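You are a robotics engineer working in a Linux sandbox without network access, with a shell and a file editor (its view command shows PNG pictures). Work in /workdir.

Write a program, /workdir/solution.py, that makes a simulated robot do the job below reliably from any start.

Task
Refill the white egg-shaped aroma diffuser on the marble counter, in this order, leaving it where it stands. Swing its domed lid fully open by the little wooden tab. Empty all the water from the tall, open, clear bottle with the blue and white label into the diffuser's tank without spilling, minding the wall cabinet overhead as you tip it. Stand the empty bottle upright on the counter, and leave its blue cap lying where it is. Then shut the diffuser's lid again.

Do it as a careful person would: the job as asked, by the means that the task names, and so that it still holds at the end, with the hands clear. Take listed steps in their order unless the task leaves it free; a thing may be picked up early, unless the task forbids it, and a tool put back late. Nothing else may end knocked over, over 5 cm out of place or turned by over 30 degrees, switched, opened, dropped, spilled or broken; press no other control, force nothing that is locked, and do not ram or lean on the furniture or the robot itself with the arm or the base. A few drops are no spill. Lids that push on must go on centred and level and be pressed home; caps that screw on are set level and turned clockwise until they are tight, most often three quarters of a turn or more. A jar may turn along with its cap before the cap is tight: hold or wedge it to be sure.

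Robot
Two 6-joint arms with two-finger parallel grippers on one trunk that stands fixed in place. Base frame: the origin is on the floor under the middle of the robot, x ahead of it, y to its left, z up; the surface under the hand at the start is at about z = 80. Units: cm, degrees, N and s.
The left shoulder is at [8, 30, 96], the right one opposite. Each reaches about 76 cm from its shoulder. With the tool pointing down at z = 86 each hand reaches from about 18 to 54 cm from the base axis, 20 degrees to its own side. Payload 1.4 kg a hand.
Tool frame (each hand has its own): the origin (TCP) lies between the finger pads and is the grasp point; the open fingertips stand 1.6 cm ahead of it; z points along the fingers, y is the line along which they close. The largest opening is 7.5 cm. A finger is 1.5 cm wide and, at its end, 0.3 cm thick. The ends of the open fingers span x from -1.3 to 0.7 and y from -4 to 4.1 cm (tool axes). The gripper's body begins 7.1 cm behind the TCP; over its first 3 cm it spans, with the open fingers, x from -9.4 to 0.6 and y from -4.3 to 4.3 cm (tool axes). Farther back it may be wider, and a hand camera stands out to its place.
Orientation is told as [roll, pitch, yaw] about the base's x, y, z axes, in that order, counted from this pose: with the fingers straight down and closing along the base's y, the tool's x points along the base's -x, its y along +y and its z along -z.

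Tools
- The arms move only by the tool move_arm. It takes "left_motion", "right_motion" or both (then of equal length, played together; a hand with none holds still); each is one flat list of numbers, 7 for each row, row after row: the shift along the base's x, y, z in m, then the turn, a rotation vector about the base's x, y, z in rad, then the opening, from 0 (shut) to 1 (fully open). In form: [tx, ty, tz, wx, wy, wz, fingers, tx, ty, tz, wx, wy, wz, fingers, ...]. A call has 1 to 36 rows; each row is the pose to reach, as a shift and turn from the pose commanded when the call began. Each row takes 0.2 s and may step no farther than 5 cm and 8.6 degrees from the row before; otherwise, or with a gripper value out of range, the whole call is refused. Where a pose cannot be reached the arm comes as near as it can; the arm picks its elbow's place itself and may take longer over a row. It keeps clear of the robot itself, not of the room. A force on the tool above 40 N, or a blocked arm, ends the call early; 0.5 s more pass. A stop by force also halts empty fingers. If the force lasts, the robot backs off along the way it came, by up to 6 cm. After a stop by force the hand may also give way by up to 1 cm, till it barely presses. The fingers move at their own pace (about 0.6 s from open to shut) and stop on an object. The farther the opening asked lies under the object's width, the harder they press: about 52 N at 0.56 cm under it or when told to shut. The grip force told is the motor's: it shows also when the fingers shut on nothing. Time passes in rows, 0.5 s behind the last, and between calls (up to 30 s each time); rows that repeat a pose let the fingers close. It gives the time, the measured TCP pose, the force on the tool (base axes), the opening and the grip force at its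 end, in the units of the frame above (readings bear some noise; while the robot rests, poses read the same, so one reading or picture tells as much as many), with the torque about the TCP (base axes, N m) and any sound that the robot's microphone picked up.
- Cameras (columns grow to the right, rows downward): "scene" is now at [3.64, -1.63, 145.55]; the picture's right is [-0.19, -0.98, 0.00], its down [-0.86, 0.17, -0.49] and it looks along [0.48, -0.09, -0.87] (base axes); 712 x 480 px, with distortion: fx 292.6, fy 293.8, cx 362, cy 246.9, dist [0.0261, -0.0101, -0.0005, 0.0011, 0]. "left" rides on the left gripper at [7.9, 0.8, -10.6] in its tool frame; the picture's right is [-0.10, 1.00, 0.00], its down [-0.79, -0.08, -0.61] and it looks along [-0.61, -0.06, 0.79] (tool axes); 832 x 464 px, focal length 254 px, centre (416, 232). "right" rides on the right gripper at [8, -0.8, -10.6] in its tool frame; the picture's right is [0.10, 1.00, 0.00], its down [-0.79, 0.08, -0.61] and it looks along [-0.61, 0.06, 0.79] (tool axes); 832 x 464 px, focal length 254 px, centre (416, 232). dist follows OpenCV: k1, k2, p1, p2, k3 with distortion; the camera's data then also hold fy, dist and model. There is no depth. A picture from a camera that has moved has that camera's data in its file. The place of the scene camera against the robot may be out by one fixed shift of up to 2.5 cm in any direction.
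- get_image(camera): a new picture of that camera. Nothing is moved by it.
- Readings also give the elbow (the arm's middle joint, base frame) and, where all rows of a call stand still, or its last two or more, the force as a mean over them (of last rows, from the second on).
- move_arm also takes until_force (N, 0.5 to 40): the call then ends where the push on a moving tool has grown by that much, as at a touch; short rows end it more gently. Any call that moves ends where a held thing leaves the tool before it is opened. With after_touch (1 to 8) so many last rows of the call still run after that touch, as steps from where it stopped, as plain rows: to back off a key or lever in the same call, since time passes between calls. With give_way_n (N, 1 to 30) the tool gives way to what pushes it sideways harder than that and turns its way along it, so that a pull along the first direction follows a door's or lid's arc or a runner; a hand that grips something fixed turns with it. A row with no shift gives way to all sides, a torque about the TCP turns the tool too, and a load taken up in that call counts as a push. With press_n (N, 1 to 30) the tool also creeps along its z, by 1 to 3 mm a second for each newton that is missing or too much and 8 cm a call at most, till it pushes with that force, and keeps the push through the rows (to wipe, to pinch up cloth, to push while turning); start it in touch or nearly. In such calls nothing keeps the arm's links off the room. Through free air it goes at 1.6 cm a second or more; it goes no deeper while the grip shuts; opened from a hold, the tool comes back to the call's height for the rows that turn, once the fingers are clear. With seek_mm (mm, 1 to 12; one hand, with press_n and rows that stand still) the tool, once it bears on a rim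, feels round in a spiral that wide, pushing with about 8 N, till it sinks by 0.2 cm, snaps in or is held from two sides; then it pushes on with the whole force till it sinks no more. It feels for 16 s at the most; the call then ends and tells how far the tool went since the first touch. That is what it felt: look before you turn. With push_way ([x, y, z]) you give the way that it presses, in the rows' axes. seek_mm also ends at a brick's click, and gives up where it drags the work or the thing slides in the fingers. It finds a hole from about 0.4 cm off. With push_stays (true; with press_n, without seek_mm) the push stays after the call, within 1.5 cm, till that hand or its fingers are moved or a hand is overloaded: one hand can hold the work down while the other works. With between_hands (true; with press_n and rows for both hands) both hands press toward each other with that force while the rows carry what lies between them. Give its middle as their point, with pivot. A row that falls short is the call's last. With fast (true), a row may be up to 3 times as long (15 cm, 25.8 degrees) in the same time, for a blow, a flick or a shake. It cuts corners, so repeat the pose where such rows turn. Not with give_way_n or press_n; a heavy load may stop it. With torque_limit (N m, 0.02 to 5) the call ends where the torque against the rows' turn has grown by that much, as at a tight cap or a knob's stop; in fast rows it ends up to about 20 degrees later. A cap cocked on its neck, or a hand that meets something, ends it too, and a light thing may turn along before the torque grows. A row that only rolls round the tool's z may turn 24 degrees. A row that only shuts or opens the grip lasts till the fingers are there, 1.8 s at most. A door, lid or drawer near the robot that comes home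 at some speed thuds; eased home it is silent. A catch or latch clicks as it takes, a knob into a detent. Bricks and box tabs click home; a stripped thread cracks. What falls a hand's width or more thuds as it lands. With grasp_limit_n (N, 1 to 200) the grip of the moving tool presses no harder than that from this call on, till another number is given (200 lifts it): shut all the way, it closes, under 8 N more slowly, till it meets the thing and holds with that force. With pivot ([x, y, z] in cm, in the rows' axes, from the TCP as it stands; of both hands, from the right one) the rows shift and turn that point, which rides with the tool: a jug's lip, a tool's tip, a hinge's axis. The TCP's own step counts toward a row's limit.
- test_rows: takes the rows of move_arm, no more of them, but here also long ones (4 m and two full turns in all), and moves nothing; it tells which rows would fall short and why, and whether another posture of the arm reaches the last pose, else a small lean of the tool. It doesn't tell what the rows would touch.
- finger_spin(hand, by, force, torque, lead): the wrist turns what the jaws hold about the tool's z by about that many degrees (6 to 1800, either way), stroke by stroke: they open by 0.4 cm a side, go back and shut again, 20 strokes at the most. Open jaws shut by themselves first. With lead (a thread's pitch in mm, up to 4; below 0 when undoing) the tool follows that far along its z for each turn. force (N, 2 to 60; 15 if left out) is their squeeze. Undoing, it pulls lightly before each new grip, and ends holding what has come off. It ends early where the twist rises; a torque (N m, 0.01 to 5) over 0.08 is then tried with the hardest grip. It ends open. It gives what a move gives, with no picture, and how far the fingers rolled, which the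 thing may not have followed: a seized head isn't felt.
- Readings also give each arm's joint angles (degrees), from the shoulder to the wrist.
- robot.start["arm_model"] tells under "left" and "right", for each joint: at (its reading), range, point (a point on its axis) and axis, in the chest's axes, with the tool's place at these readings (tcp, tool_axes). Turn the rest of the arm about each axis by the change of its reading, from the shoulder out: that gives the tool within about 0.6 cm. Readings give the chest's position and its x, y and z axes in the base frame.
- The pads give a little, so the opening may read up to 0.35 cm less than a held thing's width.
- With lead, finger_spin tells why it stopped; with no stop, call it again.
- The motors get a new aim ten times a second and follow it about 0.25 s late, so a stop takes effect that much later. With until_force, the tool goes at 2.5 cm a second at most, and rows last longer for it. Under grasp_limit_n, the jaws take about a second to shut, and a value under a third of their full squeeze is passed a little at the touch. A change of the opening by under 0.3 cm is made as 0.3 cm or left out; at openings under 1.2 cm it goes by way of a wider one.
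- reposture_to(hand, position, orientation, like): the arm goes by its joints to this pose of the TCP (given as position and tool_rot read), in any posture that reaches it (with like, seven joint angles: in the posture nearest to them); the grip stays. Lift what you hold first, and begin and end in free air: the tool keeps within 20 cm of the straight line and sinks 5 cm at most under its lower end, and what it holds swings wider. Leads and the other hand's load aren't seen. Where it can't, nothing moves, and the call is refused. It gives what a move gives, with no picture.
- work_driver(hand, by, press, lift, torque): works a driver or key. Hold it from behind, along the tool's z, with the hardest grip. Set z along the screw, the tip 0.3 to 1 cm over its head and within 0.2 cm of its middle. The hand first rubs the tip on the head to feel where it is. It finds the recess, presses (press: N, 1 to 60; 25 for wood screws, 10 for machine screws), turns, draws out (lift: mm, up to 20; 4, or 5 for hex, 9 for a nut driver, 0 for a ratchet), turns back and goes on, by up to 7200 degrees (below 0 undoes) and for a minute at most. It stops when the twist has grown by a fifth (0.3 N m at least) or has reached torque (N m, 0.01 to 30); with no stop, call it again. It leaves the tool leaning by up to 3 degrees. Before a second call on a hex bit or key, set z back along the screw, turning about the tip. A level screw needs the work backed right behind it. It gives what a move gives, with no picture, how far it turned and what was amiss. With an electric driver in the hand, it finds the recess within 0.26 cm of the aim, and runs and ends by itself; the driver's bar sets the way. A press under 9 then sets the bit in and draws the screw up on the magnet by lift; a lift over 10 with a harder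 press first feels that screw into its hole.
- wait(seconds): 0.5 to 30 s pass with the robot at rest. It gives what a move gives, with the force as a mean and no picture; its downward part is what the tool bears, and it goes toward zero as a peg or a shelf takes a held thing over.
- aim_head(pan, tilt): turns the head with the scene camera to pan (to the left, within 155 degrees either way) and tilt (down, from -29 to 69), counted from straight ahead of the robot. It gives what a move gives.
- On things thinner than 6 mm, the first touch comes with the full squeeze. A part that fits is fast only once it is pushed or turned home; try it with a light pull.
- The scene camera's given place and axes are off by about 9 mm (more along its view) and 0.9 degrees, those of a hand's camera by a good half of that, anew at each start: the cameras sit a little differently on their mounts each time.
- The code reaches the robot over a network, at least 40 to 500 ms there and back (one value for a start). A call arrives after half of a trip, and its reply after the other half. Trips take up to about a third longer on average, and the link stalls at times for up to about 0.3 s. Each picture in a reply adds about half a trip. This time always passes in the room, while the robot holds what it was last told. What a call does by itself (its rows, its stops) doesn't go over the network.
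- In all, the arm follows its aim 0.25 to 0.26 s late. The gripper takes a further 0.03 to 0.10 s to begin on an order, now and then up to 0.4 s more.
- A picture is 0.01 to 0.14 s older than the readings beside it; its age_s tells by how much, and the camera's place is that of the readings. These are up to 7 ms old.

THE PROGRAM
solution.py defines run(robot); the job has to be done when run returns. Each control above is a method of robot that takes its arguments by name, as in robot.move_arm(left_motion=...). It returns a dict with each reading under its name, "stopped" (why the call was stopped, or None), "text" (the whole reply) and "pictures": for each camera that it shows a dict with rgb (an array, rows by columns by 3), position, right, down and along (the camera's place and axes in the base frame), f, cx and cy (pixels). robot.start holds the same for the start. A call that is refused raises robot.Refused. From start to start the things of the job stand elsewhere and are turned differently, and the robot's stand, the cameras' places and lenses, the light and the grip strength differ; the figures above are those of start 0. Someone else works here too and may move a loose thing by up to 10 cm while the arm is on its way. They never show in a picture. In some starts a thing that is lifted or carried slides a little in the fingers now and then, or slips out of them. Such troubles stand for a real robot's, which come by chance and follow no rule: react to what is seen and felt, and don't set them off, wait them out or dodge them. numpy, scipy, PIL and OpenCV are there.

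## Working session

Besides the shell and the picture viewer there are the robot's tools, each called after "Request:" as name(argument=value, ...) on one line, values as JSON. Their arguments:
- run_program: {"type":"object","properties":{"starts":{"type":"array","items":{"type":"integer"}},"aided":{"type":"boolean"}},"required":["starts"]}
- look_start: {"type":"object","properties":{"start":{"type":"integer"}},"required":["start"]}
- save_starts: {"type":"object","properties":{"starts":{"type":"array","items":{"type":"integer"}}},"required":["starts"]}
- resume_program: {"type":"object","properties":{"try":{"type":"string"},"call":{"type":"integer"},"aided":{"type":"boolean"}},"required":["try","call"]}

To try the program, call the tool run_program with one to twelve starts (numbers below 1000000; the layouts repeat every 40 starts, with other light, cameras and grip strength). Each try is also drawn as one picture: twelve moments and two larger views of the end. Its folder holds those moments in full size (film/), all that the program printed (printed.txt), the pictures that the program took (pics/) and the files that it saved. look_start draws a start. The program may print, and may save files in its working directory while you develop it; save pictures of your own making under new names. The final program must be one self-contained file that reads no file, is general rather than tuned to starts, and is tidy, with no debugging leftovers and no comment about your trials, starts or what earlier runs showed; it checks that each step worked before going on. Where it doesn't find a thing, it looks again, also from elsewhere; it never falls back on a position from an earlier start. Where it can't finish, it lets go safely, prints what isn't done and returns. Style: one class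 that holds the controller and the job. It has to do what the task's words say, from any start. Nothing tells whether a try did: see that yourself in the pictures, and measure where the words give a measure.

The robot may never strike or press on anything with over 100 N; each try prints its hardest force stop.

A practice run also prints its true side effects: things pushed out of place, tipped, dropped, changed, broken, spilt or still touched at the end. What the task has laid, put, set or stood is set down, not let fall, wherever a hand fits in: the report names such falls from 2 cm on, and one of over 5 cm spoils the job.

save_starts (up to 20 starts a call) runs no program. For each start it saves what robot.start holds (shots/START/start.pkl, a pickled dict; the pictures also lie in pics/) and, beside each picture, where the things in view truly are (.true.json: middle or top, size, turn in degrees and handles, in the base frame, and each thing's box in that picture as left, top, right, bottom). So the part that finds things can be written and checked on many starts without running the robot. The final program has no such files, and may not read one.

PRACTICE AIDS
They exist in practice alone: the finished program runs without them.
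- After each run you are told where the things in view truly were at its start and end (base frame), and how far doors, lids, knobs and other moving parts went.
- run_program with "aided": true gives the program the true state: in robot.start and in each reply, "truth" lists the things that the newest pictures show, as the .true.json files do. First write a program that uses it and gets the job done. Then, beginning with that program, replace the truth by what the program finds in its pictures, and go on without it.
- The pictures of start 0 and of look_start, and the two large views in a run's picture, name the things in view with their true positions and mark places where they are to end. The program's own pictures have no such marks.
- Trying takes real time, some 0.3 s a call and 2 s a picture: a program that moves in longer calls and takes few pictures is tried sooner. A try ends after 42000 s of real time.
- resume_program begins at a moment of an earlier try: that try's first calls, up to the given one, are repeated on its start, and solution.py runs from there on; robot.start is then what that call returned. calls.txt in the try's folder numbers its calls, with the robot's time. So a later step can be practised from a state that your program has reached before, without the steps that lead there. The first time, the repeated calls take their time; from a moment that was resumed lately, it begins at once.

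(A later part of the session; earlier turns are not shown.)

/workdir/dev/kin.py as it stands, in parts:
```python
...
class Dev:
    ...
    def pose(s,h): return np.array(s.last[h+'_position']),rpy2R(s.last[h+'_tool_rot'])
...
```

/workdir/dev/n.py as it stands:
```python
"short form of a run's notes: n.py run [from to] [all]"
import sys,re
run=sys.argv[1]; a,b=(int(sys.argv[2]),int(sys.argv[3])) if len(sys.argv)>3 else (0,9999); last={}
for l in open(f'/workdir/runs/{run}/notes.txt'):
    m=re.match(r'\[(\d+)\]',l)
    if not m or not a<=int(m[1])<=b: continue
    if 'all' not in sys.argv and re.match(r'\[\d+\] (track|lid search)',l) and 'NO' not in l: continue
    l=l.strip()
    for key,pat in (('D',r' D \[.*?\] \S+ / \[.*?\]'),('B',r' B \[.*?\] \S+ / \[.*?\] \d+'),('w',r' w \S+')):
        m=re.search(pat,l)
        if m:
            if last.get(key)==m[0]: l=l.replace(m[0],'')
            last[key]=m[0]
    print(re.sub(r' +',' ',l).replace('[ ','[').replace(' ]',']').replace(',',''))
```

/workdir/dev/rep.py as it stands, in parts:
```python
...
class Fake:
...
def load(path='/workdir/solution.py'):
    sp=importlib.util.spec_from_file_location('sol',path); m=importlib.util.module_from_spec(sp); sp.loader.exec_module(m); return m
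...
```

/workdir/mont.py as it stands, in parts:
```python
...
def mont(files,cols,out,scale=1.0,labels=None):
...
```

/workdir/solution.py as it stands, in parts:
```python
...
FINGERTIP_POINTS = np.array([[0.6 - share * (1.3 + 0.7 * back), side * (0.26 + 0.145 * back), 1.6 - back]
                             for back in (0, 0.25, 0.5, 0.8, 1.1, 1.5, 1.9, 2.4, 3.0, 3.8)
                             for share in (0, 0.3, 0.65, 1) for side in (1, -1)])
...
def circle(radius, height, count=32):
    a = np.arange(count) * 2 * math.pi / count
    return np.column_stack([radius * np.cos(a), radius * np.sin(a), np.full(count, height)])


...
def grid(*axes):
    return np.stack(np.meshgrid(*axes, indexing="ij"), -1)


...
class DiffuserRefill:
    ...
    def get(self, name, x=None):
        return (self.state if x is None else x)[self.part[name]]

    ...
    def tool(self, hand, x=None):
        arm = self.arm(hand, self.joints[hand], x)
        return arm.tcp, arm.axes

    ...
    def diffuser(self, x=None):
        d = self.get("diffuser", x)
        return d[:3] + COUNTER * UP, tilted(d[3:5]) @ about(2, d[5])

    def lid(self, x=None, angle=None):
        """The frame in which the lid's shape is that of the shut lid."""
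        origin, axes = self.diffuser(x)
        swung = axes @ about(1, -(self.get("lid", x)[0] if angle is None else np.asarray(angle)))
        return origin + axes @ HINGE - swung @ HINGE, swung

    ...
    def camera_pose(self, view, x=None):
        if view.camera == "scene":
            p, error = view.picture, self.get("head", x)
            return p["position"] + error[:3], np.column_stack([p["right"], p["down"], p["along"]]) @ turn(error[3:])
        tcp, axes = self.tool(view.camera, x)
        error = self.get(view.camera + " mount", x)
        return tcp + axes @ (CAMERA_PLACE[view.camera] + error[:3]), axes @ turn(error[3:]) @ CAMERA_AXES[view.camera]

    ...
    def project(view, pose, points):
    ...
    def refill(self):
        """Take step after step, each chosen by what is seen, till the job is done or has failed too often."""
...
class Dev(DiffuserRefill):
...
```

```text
truly, at the start (base frame, cm): aroma diffuser lid middle [72.8, -20.4, 92.0], turned to -0.0 degrees (shut 0.0, open 105.0); distilled water bottle middle [44.2, -17.1, 89.4], turned -141.0 degrees; aroma diffuser middle [72.9, -20.5, 85.5], turned -124.0 degrees; distilled water bottle cap middle [33.0, -20.0, 80.8], turned 90.0 degrees; body lotion bottle middle [50.0, -46.5, 88.7], turned -100.0 degrees; hair dryer middle [58.5, 41.5, 83.4], turned -99.0 degrees; straightener arm middle [45.2, 6.5, 85.1], turned to 9.0 degrees (shut 0.0, open 9.0); pegs drawer middle [47.0, -31.5, 63.9], slid to 0.0 (shut 0.0, open 39.0); heat mat middle [47.0, 6.5, 80.2], turned -90.0 degrees; hair straightener middle [47.3, 6.5, 82.1], turned -90.0 degrees; face cloths drawer middle [47.0, 18.5, 63.9], slid to 0.0 (shut 0.0, open 39.0); hair dryer cord middle [68.2, 37.1, 82.2]; make-up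 brush middle [64.8, -46.7, 87.4], turned -169.0 degrees; straightener key middle [58.0, 6.5, 84.1], slid to -0.0 (shut 0.0, open 0.3); hair spray can middle [70.0, -33.5, 89.8], turned -95.0 degrees; brush pot middle [66.0, -45.5, 84.8], turned 90.0 degrees
truly, at the end (base frame, cm): aroma diffuser lid middle [77.3, -25.5, 95.9], turned to 97.5 degrees (shut 0.0, open 105.0); distilled water bottle middle [44.1, -17.2, 89.4], turned -141.0 degrees; aroma diffuser middle [72.7, -21.2, 85.5], turned -132.0 degrees; body lotion bottle pump middle [49.2, -46.4, 99.7], slid to -0.0 (shut 0.0, open 1.4); distilled water bottle cap middle [33.0, -20.0, 80.8], turned 90.0 degrees; body lotion bottle middle [50.0, -46.5, 88.7], turned -100.0 degrees; straightener arm middle [45.2, 6.5, 85.1], turned to 9.0 degrees (shut 0.0, open 9.0); hair dryer middle [58.5, 41.5, 83.4], turned -99.0 degrees; heat mat middle [47.0, 6.5, 80.2], turned -90.0 degrees; hair straightener middle [47.3, 6.5, 82.1], turned -90.0 degrees; hair towel middle [35.2, 63.3, 80.3], its own corners [[27.3, 73.6, 80.3], [26.7, 53.9, 80.3], [42.5, 53.2, 80.3], [43.2, 72.8, 80.3]], 100% lying open; hair dryer switch middle [60.7, 45.6, 85.1], turned to -0.0 degrees (shut 0.0, open 50.0); make-up brush middle [66.0, -42.7, 88.4], turned 85.0 degrees; hair spray can cap middle [70.0, -33.5, 100.0], turned -95.0 degrees; straightener key middle [58.0, 6.5, 84.1], slid to -0.0 (shut 0.0, open 0.3); make-up brush middle [64.8, -46.7, 87.4], turned -169.0 degrees
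truly, parts that move: aroma diffuser lid turns from 0 (shut) to 105 (open) degrees: -0 at the start, -0 to 99.6 on the way, 97.5 at the end; straightener arm turns from 0 (shut) to 9 (open) degrees: 9 at the start, 9 to 9 on the way, 9 at the end; pegs drawer slides from 0 (shut) to 390 (open) mm: 0 at the start, 0 to 0 on the way, 0 at the end; face cloths drawer slides from 0 (shut) to 390 (open) mm: 0 at the start, 0 to 0 on the way, 0 at the end; straightener key slides from 0 (shut) to 3 (open) mm: -0 at the start, -0 to -0 on the way, -0 at the end; aroma diffuser key slides from 0 (shut) to 3 (open) mm: -0 at the start, -0 to -0 on the way, -0 at the end; body lotion bottle pump slides from 0 (shut) to 14 (open) mm: -0 at the start, -0 to -0 on the way, -0 at the end; hair dryer switch turns from 0 (shut) to 50 (open) degrees: -0 at the start, -0 to -0 on the way, -0 at the end
  STOPPED 133 move_arm stopped in row 5 (right hand): the force on the tool passed its limit at 40 N (the readings are from after the stop); the commanded pose is now the measured one
Setback: the right arm was held back on its way.
  STOPPED 153 move_arm stopped in row 6 (right hand): the force on the tool passed its limit at 57 N (the readings are from after the stop); the commanded pose is now the measured one
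Setback: the right arm was held back on its way.
Setback: the right arm was held back on its way.
  TEXT 203 clock: 379.1
left_position: [26.38, 31.59, 103.88]
left_tool_rot: [-0.2, -34.7, 4.9]
left_contact_force: [-0.8, -2.1, -1.7]
left_torque: [-0.06, -0.06, 0.01]
left_gripper_width: 0.0
left_grasp_force: 
Setback: the right arm was held back on its way.
Setback: the right arm was held back on its way.
  TEXT 220 clock: 420.6
left_position: [25.83, 26.82, 106.69]
left_tool_rot: [0.4, -36.7, -9.2]
left_contact_force: [0.4, 0.9, -2.1]
left_torque: [-0.05, -0.04, 0.01]
left_gripper_width: 0.0
left_grasp_force: 40
Setback: the right arm was held back on its way.
Setback: the right arm was held back on its way.
Setback: the right arm was held back on its way.
Not done: the lid is not shut.

start 15: the program ran to its end; ended at 300 s after 182 calls; force stops 0; side effects: something was spilt; picture: runs/023_start15/film.png
truly, at the start (base frame, cm): aroma diffuser lid middle [68.9, -20.2, 92.0], turned to -0.0 degrees (shut 0.0, open 105.0); distilled water bottle middle [35.0, -7.3, 89.4], turned 178.0 degrees; aroma diffuser middle [68.9, -20.3, 85.5], turned -172.0 degrees; distilled water bottle cap middle [33.0, -20.0, 80.8], turned 90.0 degrees; body lotion bottle middle [50.0, -46.5, 88.7], turned -100.0 degrees; hair dryer middle [58.5, 41.5, 83.4], turned -99.0 degrees; straightener arm middle [45.2, 6.5, 85.1], turned to 9.0 degrees (shut 0.0, open 9.0); pegs drawer middle [47.0, -31.5, 63.9], slid to 0.0 (shut 0.0, open 39.0); heat mat middle [47.0, 6.5, 80.2], turned -90.0 degrees; hair straightener middle [47.3, 6.5, 82.1], turned -90.0 degrees; face cloths drawer middle [47.0, 18.5, 63.9], slid to 0.0 (shut 0.0, open 39.0); make-up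 brush middle [66.0, -42.7, 88.4], turned 85.0 degrees; make-up brush middle [64.8, -46.7, 87.4], turned -169.0 degrees; hair dryer cord middle [68.2, 37.1, 82.2]; straightener key middle [58.0, 6.5, 84.1], slid to -0.0 (shut 0.0, open 0.3); hair spray can middle [70.0, -33.5, 89.8], turned -95.0 degrees
truly, at the end (base frame, cm): aroma diffuser lid middle [69.0, -20.1, 92.0], turned to -0.0 degrees (shut 0.0, open 105.0); distilled water bottle middle [35.4, -7.4, 89.4], turned 82.0 degrees; aroma diffuser middle [69.0, -20.2, 85.5], turned -173.0 degrees; dressing counter top [34.0, 68.5, 80.0], turned -90.0 degrees; distilled water bottle cap middle [33.0, -20.0, 80.8], turned 90.0 degrees; body lotion bottle pump middle [49.2, -46.4, 99.7], slid to -0.0 (shut 0.0, open 1.4); body lotion bottle middle [50.0, -46.5, 88.7], turned -100.0 degrees; straightener arm middle [45.2, 6.5, 85.1], turned to 9.0 degrees (shut 0.0, open 9.0); hair dryer middle [58.5, 41.5, 83.4], turned -99.0 degrees; heat mat middle [47.0, 6.5, 80.2], turned -90.0 degrees; hair straightener middle [47.3, 6.5, 82.1], turned -90.0 degrees; hair towel middle [35.2, 63.3, 80.3], its own corners [[27.3, 73.6, 80.3], [26.7, 53.9, 80.3], [42.5, 53.2, 80.3], [43.2, 72.8, 80.3]], 100% lying open; hair dryer switch middle [60.7, 45.6, 85.1], turned to -0.0 degrees (shut 0.0, open 50.0); make-up brush middle [66.0, -42.7, 88.4], turned 85.0 degrees; make-up brush middle [64.8, -46.7, 87.4], turned -169.0 degrees; hair spray can cap middle [70.0, -33.5, 100.0], turned -95.0 degrees
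truly, parts that move: aroma diffuser lid turns from 0 (shut) to 105 (open) degrees: -0 at the start, -0 to 105 on the way, -0 at the end; straightener arm turns from 0 (shut) to 9 (open) degrees: 9 at the start, 9 to 9 on the way, 9 at the end; pegs drawer slides from 0 (shut) to 390 (open) mm: 0 at the start, 0 to 0 on the way, 0 at the end; face cloths drawer slides from 0 (shut) to 390 (open) mm: 0 at the start, 0 to 0 on the way, 0 at the end; straightener key slides from 0 (shut) to 3 (open) mm: -0 at the start, -0 to -0 on the way, -0 at the end; body lotion bottle pump slides from 0 (shut) to 14 (open) mm: -0 at the start, -0 to -0 on the way, -0 at the end; hair dryer switch turns from 0 (shut) to 50 (open) degrees: -0 at the start, -0 to -0 on the way, -0 at the end; aroma diffuser key slides from 0 (shut) to 3 (open) mm: -0 at the start, -0 to -0 on the way, -0 at the end
The diffuser is refilled and shut, and the bottle stands on the counter.

start 18: the program ran to its end; ended at 360 s after 191 calls; force stops 0; side effects: water bottle tipped; spilled 6 ml or g; something was spilt; picture: runs/023_start18/film.png
truly, at the start (base frame, cm): aroma diffuser lid middle [71.8, -6.1, 92.0], turned to -0.0 degrees (shut 0.0, open 105.0); distilled water bottle middle [36.2, -10.8, 89.4], turned -12.0 degrees; aroma diffuser middle [71.8, -6.0, 85.5], turned 2.0 degrees; distilled water bottle cap middle [33.0, -20.0, 80.8], turned 90.0 degrees; body lotion bottle middle [50.0, -46.5, 88.7], turned -100.0 degrees; hair dryer middle [58.5, 41.5, 83.4], turned -99.0 degrees; straightener arm middle [45.2, 6.5, 85.1], turned to 9.0 degrees (shut 0.0, open 9.0); pegs drawer middle [47.0, -31.5, 63.9], slid to 0.0 (shut 0.0, open 39.0); heat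 mat middle [47.0, 6.5, 80.2], turned -90.0 degrees; hair straightener middle [47.3, 6.5, 82.1], turned -90.0 degrees; face cloths drawer middle [47.0, 18.5, 63.9], slid to 0.0 (shut 0.0, open 39.0); make-up brush middle [66.0, -42.7, 88.4], turned 85.0 degrees; make-up brush middle [64.8, -46.7, 87.4], turned -169.0 degrees; hair dryer cord middle [68.2, 37.1, 82.2]; straightener key middle [58.0, 6.5, 84.1], slid to -0.0 (shut 0.0, open 0.3); hair spray can middle [70.0, -33.5, 89.8], turned -95.0 degrees
truly, at the end (base frame, cm): aroma diffuser lid middle [71.5, 0.2, 95.9], turned to 95.0 degrees (shut 0.0, open 105.0); aroma diffuser middle [71.8, -5.9, 85.5], turned 2.0 degrees; distilled water bottle cap middle [34.4, -21.0, 80.8], turned 87.0 degrees; body lotion bottle pump middle [49.2, -46.4, 99.7], slid to -0.0 (shut 0.0, open 1.4); body lotion bottle middle [50.0, -46.5, 88.7], turned -100.0 degrees; straightener arm middle [45.2, 6.5, 85.1], turned to 9.0 degrees (shut 0.0, open 9.0); hair dryer middle [58.5, 41.5, 83.4], turned -99.0 degrees; heat mat middle [47.0, 6.5, 80.2], turned -90.0 degrees; hair straightener middle [47.3, 6.5, 82.1], turned -90.0 degrees; hair towel middle [35.2, 63.3, 80.3], its own corners [[27.3, 73.6, 80.3], [26.7, 53.9, 80.3], [42.5, 53.2, 80.3], [43.2, 72.8, 80.3]], 100% lying open; hair dryer switch middle [60.7, 45.6, 85.1], turned to -0.0 degrees (shut 0.0, open 50.0); make-up brush middle [66.0, -42.7, 88.4], turned 85.0 degrees; make-up brush middle [64.8, -46.7, 87.4], turned -169.0 degrees; hair spray can cap middle [70.0, -33.5, 100.0], turned -95.0 degrees; pegs drawer middle [47.0, -31.5, 63.9], slid to 0.0 (shut 0.0, open 39.0)
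truly, parts that move: aroma diffuser lid turns from 0 (shut) to 105 (open) degrees: -0 at the start, -0 to 105 on the way, 95 at the end; straightener arm turns from 0 (shut) to 9 (open) degrees: 9 at the start, 9 to 9 on the way, 9 at the end; pegs drawer slides from 0 (shut) to 390 (open) mm: 0 at the start, 0 to 0 on the way, 0 at the end; face cloths drawer slides from 0 (shut) to 390 (open) mm: 0 at the start, 0 to 0 on the way, 0 at the end; straightener key slides from 0 (shut) to 3 (open) mm: -0 at the start, -0 to -0 on the way, -0 at the end; body lotion bottle pump slides from 0 (shut) to 14 (open) mm: -0 at the start, -0 to -0 on the way, -0 at the end; hair dryer switch turns from 0 (shut) to 50 (open) degrees: -0 at the start, -0 to -0 on the way, -0 at the end; aroma diffuser key slides from 0 (shut) to 3 (open) mm: -0 at the start, -0 to -0 on the way, -0 at the end
  TEXT 145 clock: 273.9
left_position: [26.26, 31.52, 103.96]
left_tool_rot: [-0.4, -34.8, 4.8]
left_contact_force: [2.6, -0.2, 3.3]
left_torque: [0.03, -0.05, 0.01]
left_gripper_width: 0.0
left_grasp_force: 37.
Setback: the right arm was held back on its way.
Setback: the bottle is not to be seen.
Setback: the bottle is not to be seen.
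Setback: the bottle is not to be seen.
Setback: the bottle is not to be seen.
Setback: the bottle is not to be seen.
Setback: the bottle is not to be seen.
Setback: the bottle is not to be seen.
Not done: the lid is not shut.

start 19: the program ran to its end; ended at 356 s after 212 calls; force stops 0; side effects: something was spilt; picture: runs/023_start19/film.png
truly, at the start (base frame, cm): aroma diffuser lid middle [55.7, -7.3, 92.0], turned to -0.0 degrees (shut 0.0, open 105.0); distilled water bottle middle [40.7, -8.5, 89.4], turned 12.0 degrees; aroma diffuser middle [55.6, -7.3, 85.5], turned 102.0 degrees; body lotion bottle middle [45.0, -41.5, 88.7], turned -100.0 degrees; body lotion bottle pump middle [44.2, -41.4, 99.7], slid to -0.0 (shut 0.0, open 1.4); straightener arm middle [40.2, 11.5, 85.1], turned to 9.0 degrees (shut 0.0, open 9.0); hair straightener middle [42.3, 11.5, 82.1], turned -90.0 degrees; heat mat middle [42.0, 11.5, 80.2], turned -90.0 degrees; distilled water bottle cap middle [28.0, -15.0, 80.8], turned 90.0 degrees; hair dryer middle [53.5, 46.5, 83.4], turned -99.0 degrees; make-up brush middle [59.8, -41.7, 87.4], turned -169.0 degrees; straightener key middle [53.0, 11.5, 84.1], slid to -0.0 (shut 0.0, open 0.3); pegs drawer middle [42.0, -26.5, 63.9], slid to 0.0 (shut 0.0, open 39.0); hair spray can middle [65.0, -28.5, 89.8], turned -95.0 degrees; face cloths drawer middle [42.0, 23.5, 63.9], slid to 0.0 (shut 0.0, open 39.0); hair dryer switch middle [55.7, 50.6, 85.1], turned to -0.0 degrees (shut 0.0, open 50.0)
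truly, at the end (base frame, cm): aroma diffuser lid middle [57.5, -8.0, 92.0], turned to -0.0 degrees (shut 0.0, open 105.0); distilled water bottle middle [41.3, -7.8, 89.4], turned 13.0 degrees; aroma diffuser middle [57.4, -8.0, 85.5], turned 98.0 degrees; body lotion bottle pump middle [44.2, -41.4, 99.7], slid to -0.0 (shut 0.0, open 1.4); distilled water bottle cap middle [28.0, -15.0, 80.8], turned 90.0 degrees; straightener arm middle [40.2, 11.5, 85.1], turned to 9.0 degrees (shut 0.0, open 9.0); body lotion bottle middle [45.0, -41.5, 88.7], turned -100.0 degrees; hair straightener middle [42.3, 11.5, 82.1], turned -90.0 degrees; heat mat middle [42.0, 11.5, 80.2], turned -90.0 degrees; straightener key middle [53.0, 11.5, 84.1], slid to -0.0 (shut 0.0, open 0.3); hair spray can cap middle [65.0, -28.5, 100.0], turned -95.0 degrees; hair dryer middle [53.5, 46.5, 83.4], turned -99.0 degrees; make-up brush middle [61.0, -37.7, 88.4], turned 85.0 degrees; make-up brush middle [59.8, -41.7, 87.4], turned -169.0 degrees; hair spray can middle [65.0, -28.5, 89.8], turned -95.0 degrees; hair dryer switch middle [55.7, 50.6, 85.1], turned to -0.0 degrees (shut 0.0, open 50.0)
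truly, parts that move: aroma diffuser lid turns from 0 (shut) to 105 (open) degrees: -0 at the start, -0 to 105 on the way, -0 at the end; body lotion bottle pump slides from 0 (shut) to 14 (open) mm: -0 at the start, -0 to -0 on the way, -0 at the end; straightener arm turns from 0 (shut) to 9 (open) degrees: 9 at the start, 9 to 9 on the way, 9 at the end; straightener key slides from 0 (shut) to 3 (open) mm: -0 at the start, -0 to -0 on the way, -0 at the end; pegs drawer slides from 0 (shut) to 390 (open) mm: 0 at the start, 0 to 0 on the way, 0 at the end; face cloths drawer slides from 0 (shut) to 390 (open) mm: 0 at the start, 0 to 0 on the way, 0 at the end; hair dryer switch turns from 0 (shut) to 50 (open) degrees: -0 at the start, -0 to -0 on the way, -0 at the end; aroma diffuser key slides from 0 (shut) to 3 (open) mm: -0 at the start, -0 to -0 on the way, -0 at the end
Setback: the left arm was held back on its way.
The diffuser is refilled and shut, and the bottle stands on the counter.

start 24: the program ran to its end; ended at 268 s after 186 calls; force stops 0; side effects: none; picture: runs/023_start24/film.png
truly, at the start (base frame, cm): aroma diffuser lid middle [64.5, -11.4, 92.0], turned to -0.0 degrees (shut 0.0, open 105.0); distilled water bottle middle [42.6, -17.9, 89.4], turned 126.0 degrees; aroma diffuser middle [64.4, -11.3, 85.5], turned 50.0 degrees; body lotion bottle middle [45.0, -46.5, 88.7], turned -100.0 degrees; distilled water bottle cap middle [28.0, -20.0, 80.8], turned 90.0 degrees; hair dryer middle [53.5, 41.5, 83.4], turned -99.0 degrees; hair dryer switch middle [55.7, 45.6, 85.1], turned to -0.0 degrees (shut 0.0, open 50.0); straightener arm middle [40.2, 6.5, 85.1], turned to 9.0 degrees (shut 0.0,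 open 9.0); make-up brush middle [61.0, -42.7, 88.4], turned 85.0 degrees; pegs drawer middle [42.0, -31.5, 63.9], slid to 0.0 (shut 0.0, open 39.0); hair straightener middle [42.3, 6.5, 82.1], turned -90.0 degrees; heat mat middle [42.0, 6.5, 80.2], turned -90.0 degrees; hair dryer cord middle [63.2, 37.1, 82.2]; hair spray can middle [65.0, -33.5, 89.8], turned -95.0 degrees; make-up brush middle [59.8, -46.7, 87.4], turned -169.0 degrees; brush pot middle [61.0, -45.5, 84.8], turned 90.0 degrees
truly, at the end (base frame, cm): aroma diffuser lid middle [64.7, -11.8, 92.0], turned to -0.0 degrees (shut 0.0, open 105.0); distilled water bottle middle [43.2, -17.0, 89.4], turned 126.0 degrees; aroma diffuser middle [64.6, -11.7, 85.5], turned 58.0 degrees; body lotion bottle pump middle [44.2, -46.4, 99.7], slid to -0.0 (shut 0.0, open 1.4); distilled water bottle cap middle [28.0, -20.0, 80.8], turned 90.0 degrees; body lotion bottle middle [45.0, -46.5, 88.7], turned -100.0 degrees; hair dryer middle [53.5, 41.5, 83.4], turned -99.0 degrees; straightener arm middle [40.2, 6.5, 85.1], turned to 9.0 degrees (shut 0.0, open 9.0); hair straightener middle [42.3, 6.5, 82.1], turned -90.0 degrees; heat mat middle [42.0, 6.5, 80.2], turned -90.0 degrees; hair dryer switch middle [55.7, 45.6, 85.1], turned to -0.0 degrees (shut 0.0, open 50.0); make-up brush middle [61.0, -42.7, 88.4], turned 85.0 degrees; hair spray can cap middle [65.0, -33.5, 100.0], turned -95.0 degrees; make-up brush middle [59.8, -46.7, 87.4], turned -169.0 degrees; hair towel middle [30.2, 63.3, 80.3], its own corners [[22.3, 73.6, 80.3], [21.7, 53.9, 80.3], [37.5, 53.2, 80.3], [38.2, 72.8, 80.3]], 100% lying open; hair spray can middle [65.0, -33.5, 89.8], turned -95.0 degrees
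truly, parts that move: aroma diffuser lid turns from 0 (shut) to 105 (open) degrees: -0 at the start, -0 to 105 on the way, -0 at the end; hair dryer switch turns from 0 (shut) to 50 (open) degrees: -0 at the start, -0 to -0 on the way, -0 at the end; straightener arm turns from 0 (shut) to 9 (open) degrees: 9 at the start, 9 to 9 on the way, 9 at the end; pegs drawer slides from 0 (shut) to 390 (open) mm: 0 at the start, 0 to 0 on the way, 0 at the end; straightener key slides from 0 (shut) to 3 (open) mm: -0 at the start, -0 to -0 on the way, -0 at the end; face cloths drawer slides from 0 (shut) to 390 (open) mm: 0 at the start, 0 to 0 on the way, 0 at the end; body lotion bottle pump slides from 0 (shut) to 14 (open) mm: -0 at the start, -0 to -0 on the way, -0 at the end; aroma diffuser key slides from 0 (shut) to 3 (open) mm: -0 at the start, -0 to -0 on the way, -0 at the end
The diffuser is refilled and shut, and the bottle stands on the counter.

start 25: the program ran to its end; ended at 336 s after 189 calls; force stops 0; side effects: none; picture: runs/023_start25/film.png
truly, at the start (base frame, cm): aroma diffuser lid middle [62.2, -15.2, 92.0], turned to -0.0 degrees (shut 0.0, open 105.0); distilled water bottle middle [43.6, -14.4, 89.4], turned -162.0 degrees; aroma diffuser middle [62.1, -15.1, 85.5], turned 31.0 degrees; body lotion bottle middle [45.0, -41.5, 88.7], turned -100.0 degrees; body lotion bottle pump middle [44.2, -41.4, 99.7], slid to -0.0 (shut 0.0, open 1.4); straightener arm middle [40.2, 11.5, 85.1], turned to 9.0 degrees (shut 0.0, open 9.0); hair straightener middle [42.3, 11.5, 82.1], turned -90.0 degrees; heat mat middle [42.0, 11.5, 80.2], turned -90.0 degrees; distilled water bottle cap middle [28.0, -15.0, 80.8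], turned 90.0 degrees; hair dryer middle [53.5, 46.5, 83.4], turned -99.0 degrees; make-up brush middle [59.8, -41.7, 87.4], turned -169.0 degrees; straightener key middle [53.0, 11.5, 84.1], slid to -0.0 (shut 0.0, open 0.3); brush pot middle [61.0, -40.5, 84.8], turned 90.0 degrees; pegs drawer middle [42.0, -26.5, 63.9], slid to 0.0 (shut 0.0, open 39.0); hair spray can middle [65.0, -28.5, 89.8], turned -95.0 degrees; face cloths drawer middle [42.0, 23.5, 63.9], slid to 0.0 (shut 0.0, open 39.0)
truly, at the end (base frame, cm): aroma diffuser lid middle [62.4, -14.6, 92.0], turned to -0.0 degrees (shut 0.0, open 105.0); distilled water bottle middle [43.8, -14.5, 89.4], turned -179.0 degrees; aroma diffuser middle [62.3, -14.5, 85.5], turned 33.0 degrees; dressing counter top [29.0, 73.5, 80.0], turned -90.0 degrees; body lotion bottle pump middle [44.2, -41.4, 99.7], slid to -0.0 (shut 0.0, open 1.4); body lotion bottle middle [45.0, -41.5, 88.7], turned -100.0 degrees; distilled water bottle cap middle [28.0, -15.0, 80.8], turned 90.0 degrees; straightener arm middle [40.2, 11.5, 85.1], turned to 9.0 degrees (shut 0.0, open 9.0); hair straightener middle [42.3, 11.5, 82.1], turned -90.0 degrees; heat mat middle [42.0, 11.5, 80.2], turned -90.0 degrees; hair dryer middle [53.5, 46.5, 83.4], turned -99.0 degrees; make-up brush middle [59.8, -41.7, 87.4], turned -169.0 degrees; make-up brush middle [61.0, -37.7, 88.4], turned 85.0 degrees; straightener key middle [53.0, 11.5, 84.1], slid to -0.0 (shut 0.0, open 0.3); hair spray can cap middle [65.0, -28.5, 100.0], turned -95.0 degrees; hair dryer switch middle [55.7, 50.6, 85.1], turned to -0.0 degrees (shut 0.0, open 50.0)
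truly, parts that move: aroma diffuser lid turns from 0 (shut) to 105 (open) degrees: -0 at the start, -0 to 105 on the way, -0 at the end; body lotion bottle pump slides from 0 (shut) to 14 (open) mm: -0 at the start, -0 to -0 on the way, -0 at the end; straightener arm turns from 0 (shut) to 9 (open) degrees: 9 at the start, 9 to 9 on the way, 9 at the end; straightener key slides from 0 (shut) to 3 (open) mm: -0 at the start, -0 to -0 on the way, -0 at the end; pegs drawer slides from 0 (shut) to 390 (open) mm: 0 at the start, 0 to 0 on the way, 0 at the end; face cloths drawer slides from 0 (shut) to 390 (open) mm: 0 at the start, 0 to 0 on the way, 0 at the end; hair dryer switch turns from 0 (shut) to 50 (open) degrees: -0 at the start, -0 to -0 on the way, -0 at the end; aroma diffuser key slides from 0 (shut) to 3 (open) mm: -0 at the start, -0 to -0 on the way, -0 at the end
The diffuser is refilled and shut, and the bottle stands on the counter.

start 27: the program ran to its end; ended at 620 s after 341 calls; force stops 0; side effects: aroma diffuser was pushed out of place; picture: runs/023_start27/film.png
truly, at the start (base frame, cm): aroma diffuser lid middle [59.7, -18.1, 92.2], turned to -0.0 degrees (shut 0.0, open 105.0); distilled water bottle middle [29.8, -9.9, 89.4], turned 47.0 degrees; aroma diffuser middle [59.3, -18.2, 85.7], turned 101.0 degrees; distilled water bottle cap middle [33.0, -20.0, 80.8], turned 90.0 degrees; body lotion bottle middle [50.0, -46.5, 88.7], turned -100.0 degrees; hair dryer middle [58.5, 41.5, 83.4], turned -99.0 degrees; straightener arm middle [45.2, 6.5, 85.1], turned to 9.0 degrees (shut 0.0, open 9.0); pegs drawer middle [47.0, -31.5, 63.9], slid to 0.0 (shut 0.0, open 39.0); heat mat middle [47.0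, 6.5, 80.2], turned -90.0 degrees; hair straightener middle [47.3, 6.5, 82.1], turned -90.0 degrees; face cloths drawer middle [47.0, 18.5, 63.9], slid to 0.0 (shut 0.0, open 39.0); make-up brush middle [66.0, -42.7, 88.4], turned 85.0 degrees; make-up brush middle [64.8, -46.7, 87.4], turned -169.0 degrees; hair dryer cord middle [68.2, 37.1, 82.2]; straightener key middle [58.0, 6.5, 84.1], slid to -0.0 (shut 0.0, open 0.3); hair spray can middle [70.0, -33.5, 89.8], turned -95.0 degrees
truly, at the end (base frame, cm): aroma diffuser lid middle [56.1, -15.3, 96.2], turned to 105.0 degrees (shut 0.0, open 105.0); distilled water bottle middle [29.9, -9.2, 89.4], turned 31.0 degrees; aroma diffuser middle [62.1, -17.7, 85.8], turned 65.0 degrees; distilled water bottle cap middle [33.0, -20.0, 80.8], turned 90.0 degrees; body lotion bottle pump middle [49.2, -46.4, 99.7], slid to -0.0 (shut 0.0, open 1.4); body lotion bottle middle [50.0, -46.5, 88.7], turned -100.0 degrees; straightener arm middle [45.2, 6.5, 85.1], turned to 9.0 degrees (shut 0.0, open 9.0); hair dryer middle [58.5, 41.5, 83.4], turned -99.0 degrees; heat mat middle [47.0, 6.5, 80.2], turned -90.0 degrees; hair straightener middle [47.3, 6.5, 82.1], turned -90.0 degrees; hair towel middle [35.2, 63.3, 80.3], its own corners [[27.3, 73.6, 80.3], [26.7, 53.9, 80.3], [42.5, 53.2, 80.3], [43.2, 72.8, 80.3]], 100% lying open; hair dryer switch middle [60.7, 45.6, 85.1], turned to -0.0 degrees (shut 0.0, open 50.0); make-up brush middle [66.0, -42.7, 88.4], turned 85.0 degrees; make-up brush middle [64.8, -46.7, 87.4], turned -169.0 degrees; hair spray can cap middle [70.0, -33.5, 100.0], turned -95.0 degrees; straightener key middle [58.0, 6.5, 84.1], slid to -0.0 (shut 0.0, open 0.3)
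truly, parts that move: aroma diffuser lid turns from 0 (shut) to 105 (open) degrees: -0 at the start, -0 to 105 on the way, 105 at the end; straightener arm turns from 0 (shut) to 9 (open) degrees: 9 at the start, 9 to 9 on the way, 9 at the end; pegs drawer slides from 0 (shut) to 390 (open) mm: 0 at the start, 0 to 0 on the way, 0 at the end; face cloths drawer slides from 0 (shut) to 390 (open) mm: 0 at the start, 0 to 0 on the way, 0 at the end; straightener key slides from 0 (shut) to 3 (open) mm: -0 at the start, -0 to -0 on the way, -0 at the end; body lotion bottle pump slides from 0 (shut) to 14 (open) mm: -0 at the start, -0 to -0 on the way, -0 at the end; hair dryer switch turns from 0 (shut) to 50 (open) degrees: -0 at the start, -0 to -0 on the way, -0 at the end; aroma diffuser key slides from 0 (shut) to 3 (open) mm: -0 at the start, -0 to -0 on the way, -0 at the end
Setback: the fingertips came off the tab.
Setback: the fingertips came off the tab.
Setback: the fingertips came off the tab.
Setback: the diffuser is not where it was.
Setback: the fingertips came off the tab.
  TEXT 195 clock: 327.2
left_position: [65.13, -16.04, 93.82]
left_tool_rot: [-86.2, -31.6, 33.9]
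left_contact_force: [-3.0, 2.4, -2.1]
left_torque: [0.0, 0.04, -0.01]
left_gripper_width: 0.0
left_grasp_force: 3
Setback: the left arm was held back on its way.
  TEXT 198 clock: 335.3
left_position: [65.52, -15.73, 94.44]
left_tool_rot: [-85.3, -26.0, 35.7]
left_contact_force: [2.1, -1.7, 0.1]
left_torque: [0.01, -0.01, -0.02]
left_gripper_width: 0.0
left_grasp_force: 
Setback: the left arm was held back on its way.
  STOPPED 201 move_arm stopped in row 36 (left hand): the arm was blocked; the commanded pose is now the measured one
Setback: the left arm was held back on its way.
Setback: the right arm was held back on its way.
Not done: the lid is not shut.

start 33: the program ran to its end; ended at 441 s after 256 calls; force stops 0; side effects: spilled 4 ml or g; something was spilt; picture: runs/023_start33/film.png
truly, at the start (base frame, cm): aroma diffuser lid middle [63.5, -10.2, 92.0], turned to -0.0 degrees (shut 0.0, open 105.0); distilled water bottle middle [39.6, -14.1, 89.4], turned -131.0 degrees; aroma diffuser middle [63.4, -10.2, 85.5], turned 103.0 degrees; body lotion bottle middle [45.0, -41.5, 88.7], turned -100.0 degrees; body lotion bottle pump middle [44.2, -41.4, 99.7], slid to -0.0 (shut 0.0, open 1.4); straightener arm middle [40.2, 11.5, 85.1], turned to 9.0 degrees (shut 0.0, open 9.0); hair straightener middle [42.3, 11.5, 82.1], turned -90.0 degrees; distilled water bottle cap middle [28.0, -15.0, 80.8], turned 90.0 degrees; heat mat middle [42.0, 11.5, 80.2], turned -90.0 degrees; hair dryer middle [53.5, 46.5, 83.4], turned -99.0 degrees; make-up brush middle [59.8, -41.7, 87.4], turned -169.0 degrees; straightener key middle [53.0, 11.5, 84.1], slid to -0.0 (shut 0.0, open 0.3); brush pot middle [61.0, -40.5, 84.8],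 turned 90.0 degrees; pegs drawer middle [42.0, -26.5, 63.9], slid to 0.0 (shut 0.0, open 39.0); hair spray can middle [65.0, -28.5, 89.8], turned -95.0 degrees; face cloths drawer middle [42.0, 23.5, 63.9], slid to 0.0 (shut 0.0, open 39.0)
truly, at the end (base frame, cm): aroma diffuser lid middle [64.6, -8.6, 92.0], turned to -0.0 degrees (shut 0.0, open 105.0); distilled water bottle middle [39.8, -13.3, 89.4], turned -130.0 degrees; aroma diffuser middle [64.5, -8.6, 85.5], turned 60.0 degrees; body lotion bottle pump middle [44.2, -41.4, 99.7], slid to -0.0 (shut 0.0, open 1.4); distilled water bottle cap middle [28.0, -15.0, 80.8], turned 90.0 degrees; straightener arm middle [40.2, 11.5, 85.1], turned to 9.0 degrees (shut 0.0, open 9.0); body lotion bottle middle [45.0, -41.5, 88.7], turned -100.0 degrees; hair straightener middle [42.3, 11.5, 82.1], turned -90.0 degrees; heat mat middle [42.0, 11.5, 80.2], turned -90.0 degrees; straightener key middle [53.0, 11.5, 84.1], slid to -0.0 (shut 0.0, open 0.3); hair dryer middle [53.5, 46.5, 83.4], turned -99.0 degrees; hair spray can cap middle [65.0, -28.5, 100.0], turned -95.0 degrees; make-up brush middle [61.0, -37.7, 88.4], turned 85.0 degrees; make-up brush middle [59.8, -41.7, 87.4], turned -169.0 degrees; hair spray can middle [65.0, -28.5, 89.8], turned -95.0 degrees; hair dryer switch middle [55.7, 50.6, 85.1], turned to -0.0 degrees (shut 0.0, open 50.0)
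truly, parts that move: aroma diffuser lid turns from 0 (shut) to 105 (open) degrees: -0 at the start, -0 to 101.7 on the way, -0 at the end; body lotion bottle pump slides from 0 (shut) to 14 (open) mm: -0 at the start, -0 to -0 on the way, -0 at the end; straightener arm turns from 0 (shut) to 9 (open) degrees: 9 at the start, 9 to 9 on the way, 9 at the end; straightener key slides from 0 (shut) to 3 (open) mm: -0 at the start, -0 to -0 on the way, -0 at the end; pegs drawer slides from 0 (shut) to 390 (open) mm: 0 at the start, 0 to 0 on the way, 0 at the end; face cloths drawer slides from 0 (shut) to 390 (open) mm: 0 at the start, 0 to 0 on the way, 0 at the end; hair dryer switch turns from 0 (shut) to 50 (open) degrees: -0 at the start, -0 to -0 on the way, -0 at the end; aroma diffuser key slides from 0 (shut) to 3 (open) mm: -0 at the start, -0 to -0 on the way, -0 at the end
Setback: the left arm was held back on its way.
Setback: the left arm was held back on its way.
Setback: the diffuser is not where it was.
Setback: the right arm was held back on its way.
The diffuser is refilled and shut, and the bottle stands on the counter.

start 38: the program ran to its end; ended at 254 s after 183 calls; force stops 0; side effects: none; picture: runs/023_start38/film.png
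truly, at the start (base frame, cm): aroma diffuser lid middle [59.1, -12.8, 92.2], turned to -0.0 degrees (shut 0.0, open 105.0); distilled water bottle middle [35.9, -12.5, 89.4], turned -154.0 degrees; aroma diffuser middle [59.0, -13.2, 85.7], turned 145.0 degrees; body lotion bottle middle [45.0, -41.5, 88.7], turned -100.0 degrees; body lotion bottle pump middle [44.2, -41.4, 99.7], slid to -0.0 (shut 0.0, open 1.4); straightener arm middle [40.2, 11.5, 85.1], turned to 9.0 degrees (shut 0.0, open 9.0); hair straightener middle [42.3, 11.5, 82.1], turned -90.0 degrees; heat mat middle [42.0, 11.5, 80.2], turned -90.0 degrees; distilled water bottle cap middle [28.0, -15.0, 80.8], turned 90.0 degrees; hair dryer middle [53.5, 46.5, 83.4], turned -99.0 degrees; make-up brush middle [59.8, -41.7, 87.4], turned -169.0 degrees; straightener key middle [53.0, 11.5, 84.1], slid to -0.0 (shut 0.0, open 0.3); brush pot middle [61.0, -40.5, 84.8], turned 90.0 degrees; pegs drawer middle [42.0, -26.5, 63.9], slid to 0.0 (shut 0.0, open 39.0); hair spray can middle [65.0, -28.5, 89.8], turned -95.0 degrees; face cloths drawer middle [42.0, 23.5, 63.9], slid to 0.0 (shut 0.0, open 39.0)
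truly, at the end (base frame, cm): aroma diffuser lid middle [59.9, -12.9, 92.2], turned to -0.0 degrees (shut 0.0, open 105.0); distilled water bottle middle [36.0, -13.6, 89.4], turned -157.0 degrees; aroma diffuser middle [59.8, -13.3, 85.8], turned 140.0 degrees; body lotion bottle pump middle [44.2, -41.4, 99.7], slid to -0.0 (shut 0.0, open 1.4); body lotion bottle middle [45.0, -41.5, 88.7], turned -100.0 degrees; distilled water bottle cap middle [28.0, -15.0, 80.8], turned 90.0 degrees; straightener arm middle [40.2, 11.5, 85.1], turned to 9.0 degrees (shut 0.0, open 9.0); hair straightener middle [42.3, 11.5, 82.1], turned -90.0 degrees; heat mat middle [42.0, 11.5, 80.2], turned -90.0 degrees; hair dryer middle [53.5, 46.5, 83.4], turned -99.0 degrees; make-up brush middle [59.8, -41.7, 87.4], turned -169.0 degrees; make-up brush middle [61.0, -37.7, 88.4], turned 85.0 degrees; hair spray can cap middle [65.0, -28.5, 100.0], turned -95.0 degrees; straightener key middle [53.0, 11.5, 84.1], slid to -0.0 (shut 0.0, open 0.3); hair dryer switch middle [55.7, 50.6, 85.1], turned to -0.0 degrees (shut 0.0, open 50.0); brush pot middle [61.0, -40.5, 84.8], turned 90.0 degrees
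truly, parts that move: aroma diffuser lid turns from 0 (shut) to 105 (open) degrees: -0 at the start, -0 to 105 on the way, -0 at the end; body lotion bottle pump slides from 0 (shut) to 14 (open) mm: -0 at the start, -0 to -0 on the way, -0 at the end; straightener arm turns from 0 (shut) to 9 (open) degrees: 9 at the start, 9 to 9 on the way, 9 at the end; straightener key slides from 0 (shut) to 3 (open) mm: -0 at the start, -0 to -0 on the way, -0 at the end; pegs drawer slides from 0 (shut) to 390 (open) mm: 0 at the start, 0 to 0 on the way, 0 at the end; face cloths drawer slides from 0 (shut) to 390 (open) mm: 0 at the start, 0 to 0 on the way, 0 at the end; hair dryer switch turns from 0 (shut) to 50 (open) degrees: -0 at the start, -0 to -0 on the way, -0 at the end; aroma diffuser key slides from 0 (shut) to 3 (open) mm: -0 at the start, -0 to -0 on the way, -0 at the end
The diffuser is refilled and shut, and the bottle stands on the counter.
```

```bash
cd /workdir; python3 dev/n.py 023_start12 0 120
```

```text
[2] search scene bottle 97/115 tab 0/0
[2] search scene diffuser 21/32 tab 2/8
[12] survey r 0 lid -0.0 /0 D [57.9 -23.6 85.5] 0 / [58.1 -23.2] B [43.3 -18.8 89.4] 0 / [43.3 -18.5 89.4] 0 w 0.0 wall 80.6 -54.5
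[12] plan right 0.9 [[16.0 16.0 108.0] [8.0 32.0 108.0]]
[19] close in r 0 lid -0.0 /-0 D [57.9 -23.6 85.5] 0 / [57.4 -23.3] B [43.3 -18.8 89.4] 0 / [42.9 -18.7 89.4] 0 miss [0.3 -0.4 -0.1]
[23] close in r 0 lid -0.0 /-0 miss [-0. -0.1 0.1]
[25] close in r 0 lid -0.0 /-0 D [57.9 -23.6 85.5] 0 / [57.3 -23.3] B [43.3 -18.8 89.4] 0 / [42.8 -18.7 89.4] 0 miss [0.1 -0.2 0.2]
[28] close in r 0 lid -0.0 /-0 miss [0. 0. -0.]
[29] push r 0 lid -0.0 /-0 miss [-0.1 -0. 0.2] seen -2 0.97 true -0.0
[33] push r 0 lid -0.0 /11 miss [-0. -0. -0.1] seen -2 1.20 true -0.0
[36] SETBACK the fingertips came off the tab
[42] survey r 0 lid -0.0 /-0 D [57.9 -23.6 85.5] 0 / [57. -23.8] B [43.3 -18.8 89.4] 0 / [42.5 -18.9 89.4] 0 wall 79.9 -56.5
[42] plan right 1.4 [[24.0 0.0 72.0] [32.0 48.0 36.0]]
[49] close in r 0 lid -0.0 /-0 D [57.9 -23.6 85.5] 0 / [57.1 -23.7] B [43.3 -18.8 89.4] 0 / [42.6 -18.9 89.4] 0 miss [-0.5 -0.5 -0.]
[51] close in r 0 lid -0.0 /-0 miss [-0. -0.2 -0.2]
[53] close in r 0 lid -0.0 /-0 miss [-0. -0.1 -0.2]
[54] push r 0 lid -0.0 /-0 miss [-0.1 -0.1 -0.2] seen 0 0.60 true -0.0
[58] push r 0 lid -0.0 /10 miss [0.1 -0.1 -0.1] seen 6 0.75 true -0.0
[62] push r 0 lid -0.0 /21 miss [-0.1 -0.1 -0.1] seen 6 0.59 true -0.0
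[65] SETBACK the fingertips came off the tab
[71] survey r 0 lid -0.0 /3 D [57.9 -23.6 85.5] 0 / [57. -23.9] wall 80.0 -57.5
[71] plan right 1.2 [[24.0 32.0 60.0] [32.0 48.0 48.0]]
[80] close in r 0 lid -0.0 /2 D [57.9 -23.6 85.5] 0 / [57. -23.7] miss [-0.7 -0.6 -0.1]
[82] close in r 0 lid -0.0 /3 D [57.9 -23.6 85.5] 0 / [56.9 -23.7] miss [0. 0. -0.]
[84] close in r 0 lid -0.0 /3 miss [0. -0. -0.1]
[85] push r 0 lid -0.0 /3 miss [0.1 0. -0.] seen 16 0.53 true -0.0
[89] push r 0 lid -0.0 /13 miss [0. -0. -0.1] seen 6 0.50 true -0.0
[93] push r 0 lid -0.0 /24 miss [-0. -0.1 -0.2] seen 14 0.45 true -0.0
[97] push r 0 lid -0.0 /34 miss [0. -0.1 -0.1] seen 2 0.42 true -0.0
[101] push r 0 lid -0.0 /44 miss [0. -0. -0.1] seen 2 0.44 true -0.0
[105] push r 0 lid -0.0 /54 miss [0. -0. -0.] seen 2 0.43 true -0.0
[109] push r 0 lid -0.0 /64 miss [-0. -0.1 -0.] seen 2 0.42 true -0.0
[112] SETBACK the fingertips came off the tab
[118] survey r 0 lid -0.0 /2 D [57.9 -23.6 85.5] 0 / [57. -23.9] B [43.3 -18.8 89.4] 0 / [42.5 -18.9 89.4] 0 wall 80.0 -57.0
[118] plan right 1.3 [[40.0 8.0 -96.0] [56.0 16.0 -48.0]]
```

View /workdir/runs/023_start12/film.png

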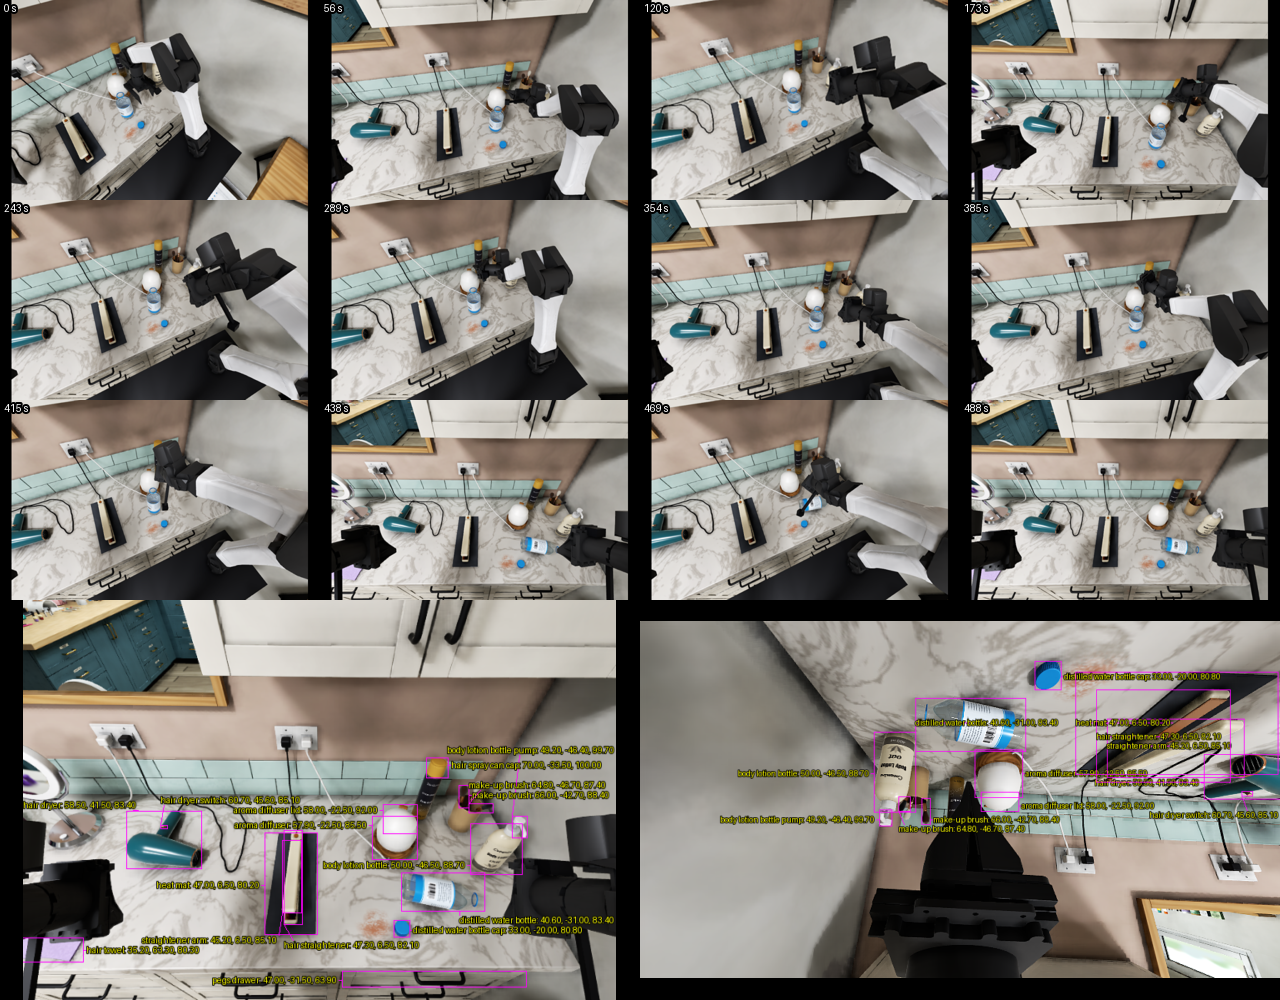

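```bash
cd /workdir && cat > dev/ro.py <<'E'
"ro.py run calls [scale] [new]: replay, with the fitted outlines, tab and fingertips drawn, cropped round the diffuser"
from rep import *
run=sys.argv[1]; C=list(map(int,sys.argv[2].split(','))); half=int(sys.argv[3]) if len(sys.argv)>3 else 0
m=load(f'/workdir/runs/{run}/solution.py'); rb=Fake(run,max(C)+3); j=m.Dev(rb); j.log=[]; ims=[];lab=[]
def hook(i,n,kw):
    if i in C and rb.L[i][0]=='get_image':
        cam=rb.L[i][1]['camera']; v=m.SimpleNamespace(camera=cam,picture=rb.L[i][2]['pictures'][cam]); pose=j.camera_pose(v)
        o,A=j.lid(); tab=m.TAB_MIDDLE+m.TAB_HALF*m.grid([-1,1],[-1,1],[-1,1]).reshape(-1,3); d,D=j.diffuser()
        c=j.project(v,pose,d+9*m.UP); h=half or int(v.picture['f']*13/np.linalg.norm(d+9*m.UP-pose[0])); sc=200/h
        M=np.array([[sc,0,200-c[0]*sc],[0,sc,200-c[1]*sc]]); im=cv2.warpAffine(np.ascontiguousarray(v.picture['rgb'][...,::-1]),M,(400,400),flags=cv2.INTER_CUBIC); im=((im/255.)**.75*255).astype('uint8')
        P=[(tab@A.T+o,(255,0,255)),(m.circle(4.63,11,24)@D.T+d,(0,200,0)),(m.circle(5.9,3.6,24)@D.T+d,(0,200,0))]+[(m.FINGERTIP_POINTS[:8]@j.tool(hd)[1].T+j.tool(hd)[0],(0,255,255)) for hd in m.HANDS]
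        for p,col in P:
            for u in j.project(v,pose,p): cv2.circle(im,tuple((M@[*u,1]).round().astype(int).tolist()),1,col,-1)
        T=rb.T['aroma diffuser']; ims.append(im); lab.append('%d %s'%(i,cam)); print(i,cam,'yaw %.0f true %.0f'%(j.get('diffuser')[5]/m.DEG,T['yaw']-90),'tilt',(j.get('diffuser')[3:5]/m.DEG).round(1),T.get('tilt'),'lid %.0f'%(j.get('lid')[0]/m.DEG),rb.T['aroma diffuser lid']['now'])
rb.hook=hook
try: j.refill()
except End: pass
mont(ims,3 if len(ims)!=4 else 2,'/workdir/v/a.png',1,lab)
E
python3 dev/n.py 023_start12 0 36 all | grep -v "close in\|push"; python3 dev/ro.py 023_start12 10,11,12,28,34,35
```

```text
[2] search scene bottle 97/115 tab 0/0
[2] lid search [-88. 0.] 0.60
[2] search scene diffuser 21/32 tab 2/8
[12] track scene bottle 98/115 tab 3/8
[12] track scene diffuser 23/32 tab 3/8
[12] track scene diffuser 23/32 tab 3/8
[12] track right diffuser 31/41 tab 0/0
[12] track left diffuser 52/67 tab 0/1
[12] survey r 0 lid -0.0 /0 D [57.9 -23.6 85.5] 0 / [58.1 -23.2] B [43.3 -18.8 89.4] 0 / [43.3 -18.5 89.4] 0 w 0.0 wall 80.6 -54.5
[12] plan right 0.9 [[16.0 16.0 108.0] [8.0 32.0 108.0]]
[14] track scene bottle 96/115 tab 3/8
[15] track scene diffuser 22/32 tab 2/8
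[17] track right diffuser 94/143 tab 0/24
[19] track right diffuser 75/133 tab 0/28
[23] track right diffuser 92/139 tab 0/26
[25] track right diffuser 85/134 tab 0/17
[28] track right diffuser 105/150 tab 1/18
[36] SETBACK the fingertips came off the tab
10 scene yaw -77 true -23 tilt [-0.2 -0.1] 0 lid 0 -0.0
11 right yaw -77 true -23 tilt [-0.2 -0.1] 0 lid 0 -0.0
12 left yaw -76 true -23 tilt [-0.4 -0.8] 0 lid 0 -0.0
28 right yaw -75 true -23 tilt [0.9 2.2] 0 lid -0 -0.0
34 scene yaw -75 true -23 tilt [0.9 2.2] 0 lid 11 -0.0
35 right yaw -75 true -23 tilt [0.9 2.2] 0 lid 11 -0.0
Setback: the fingertips came off the tab.
```

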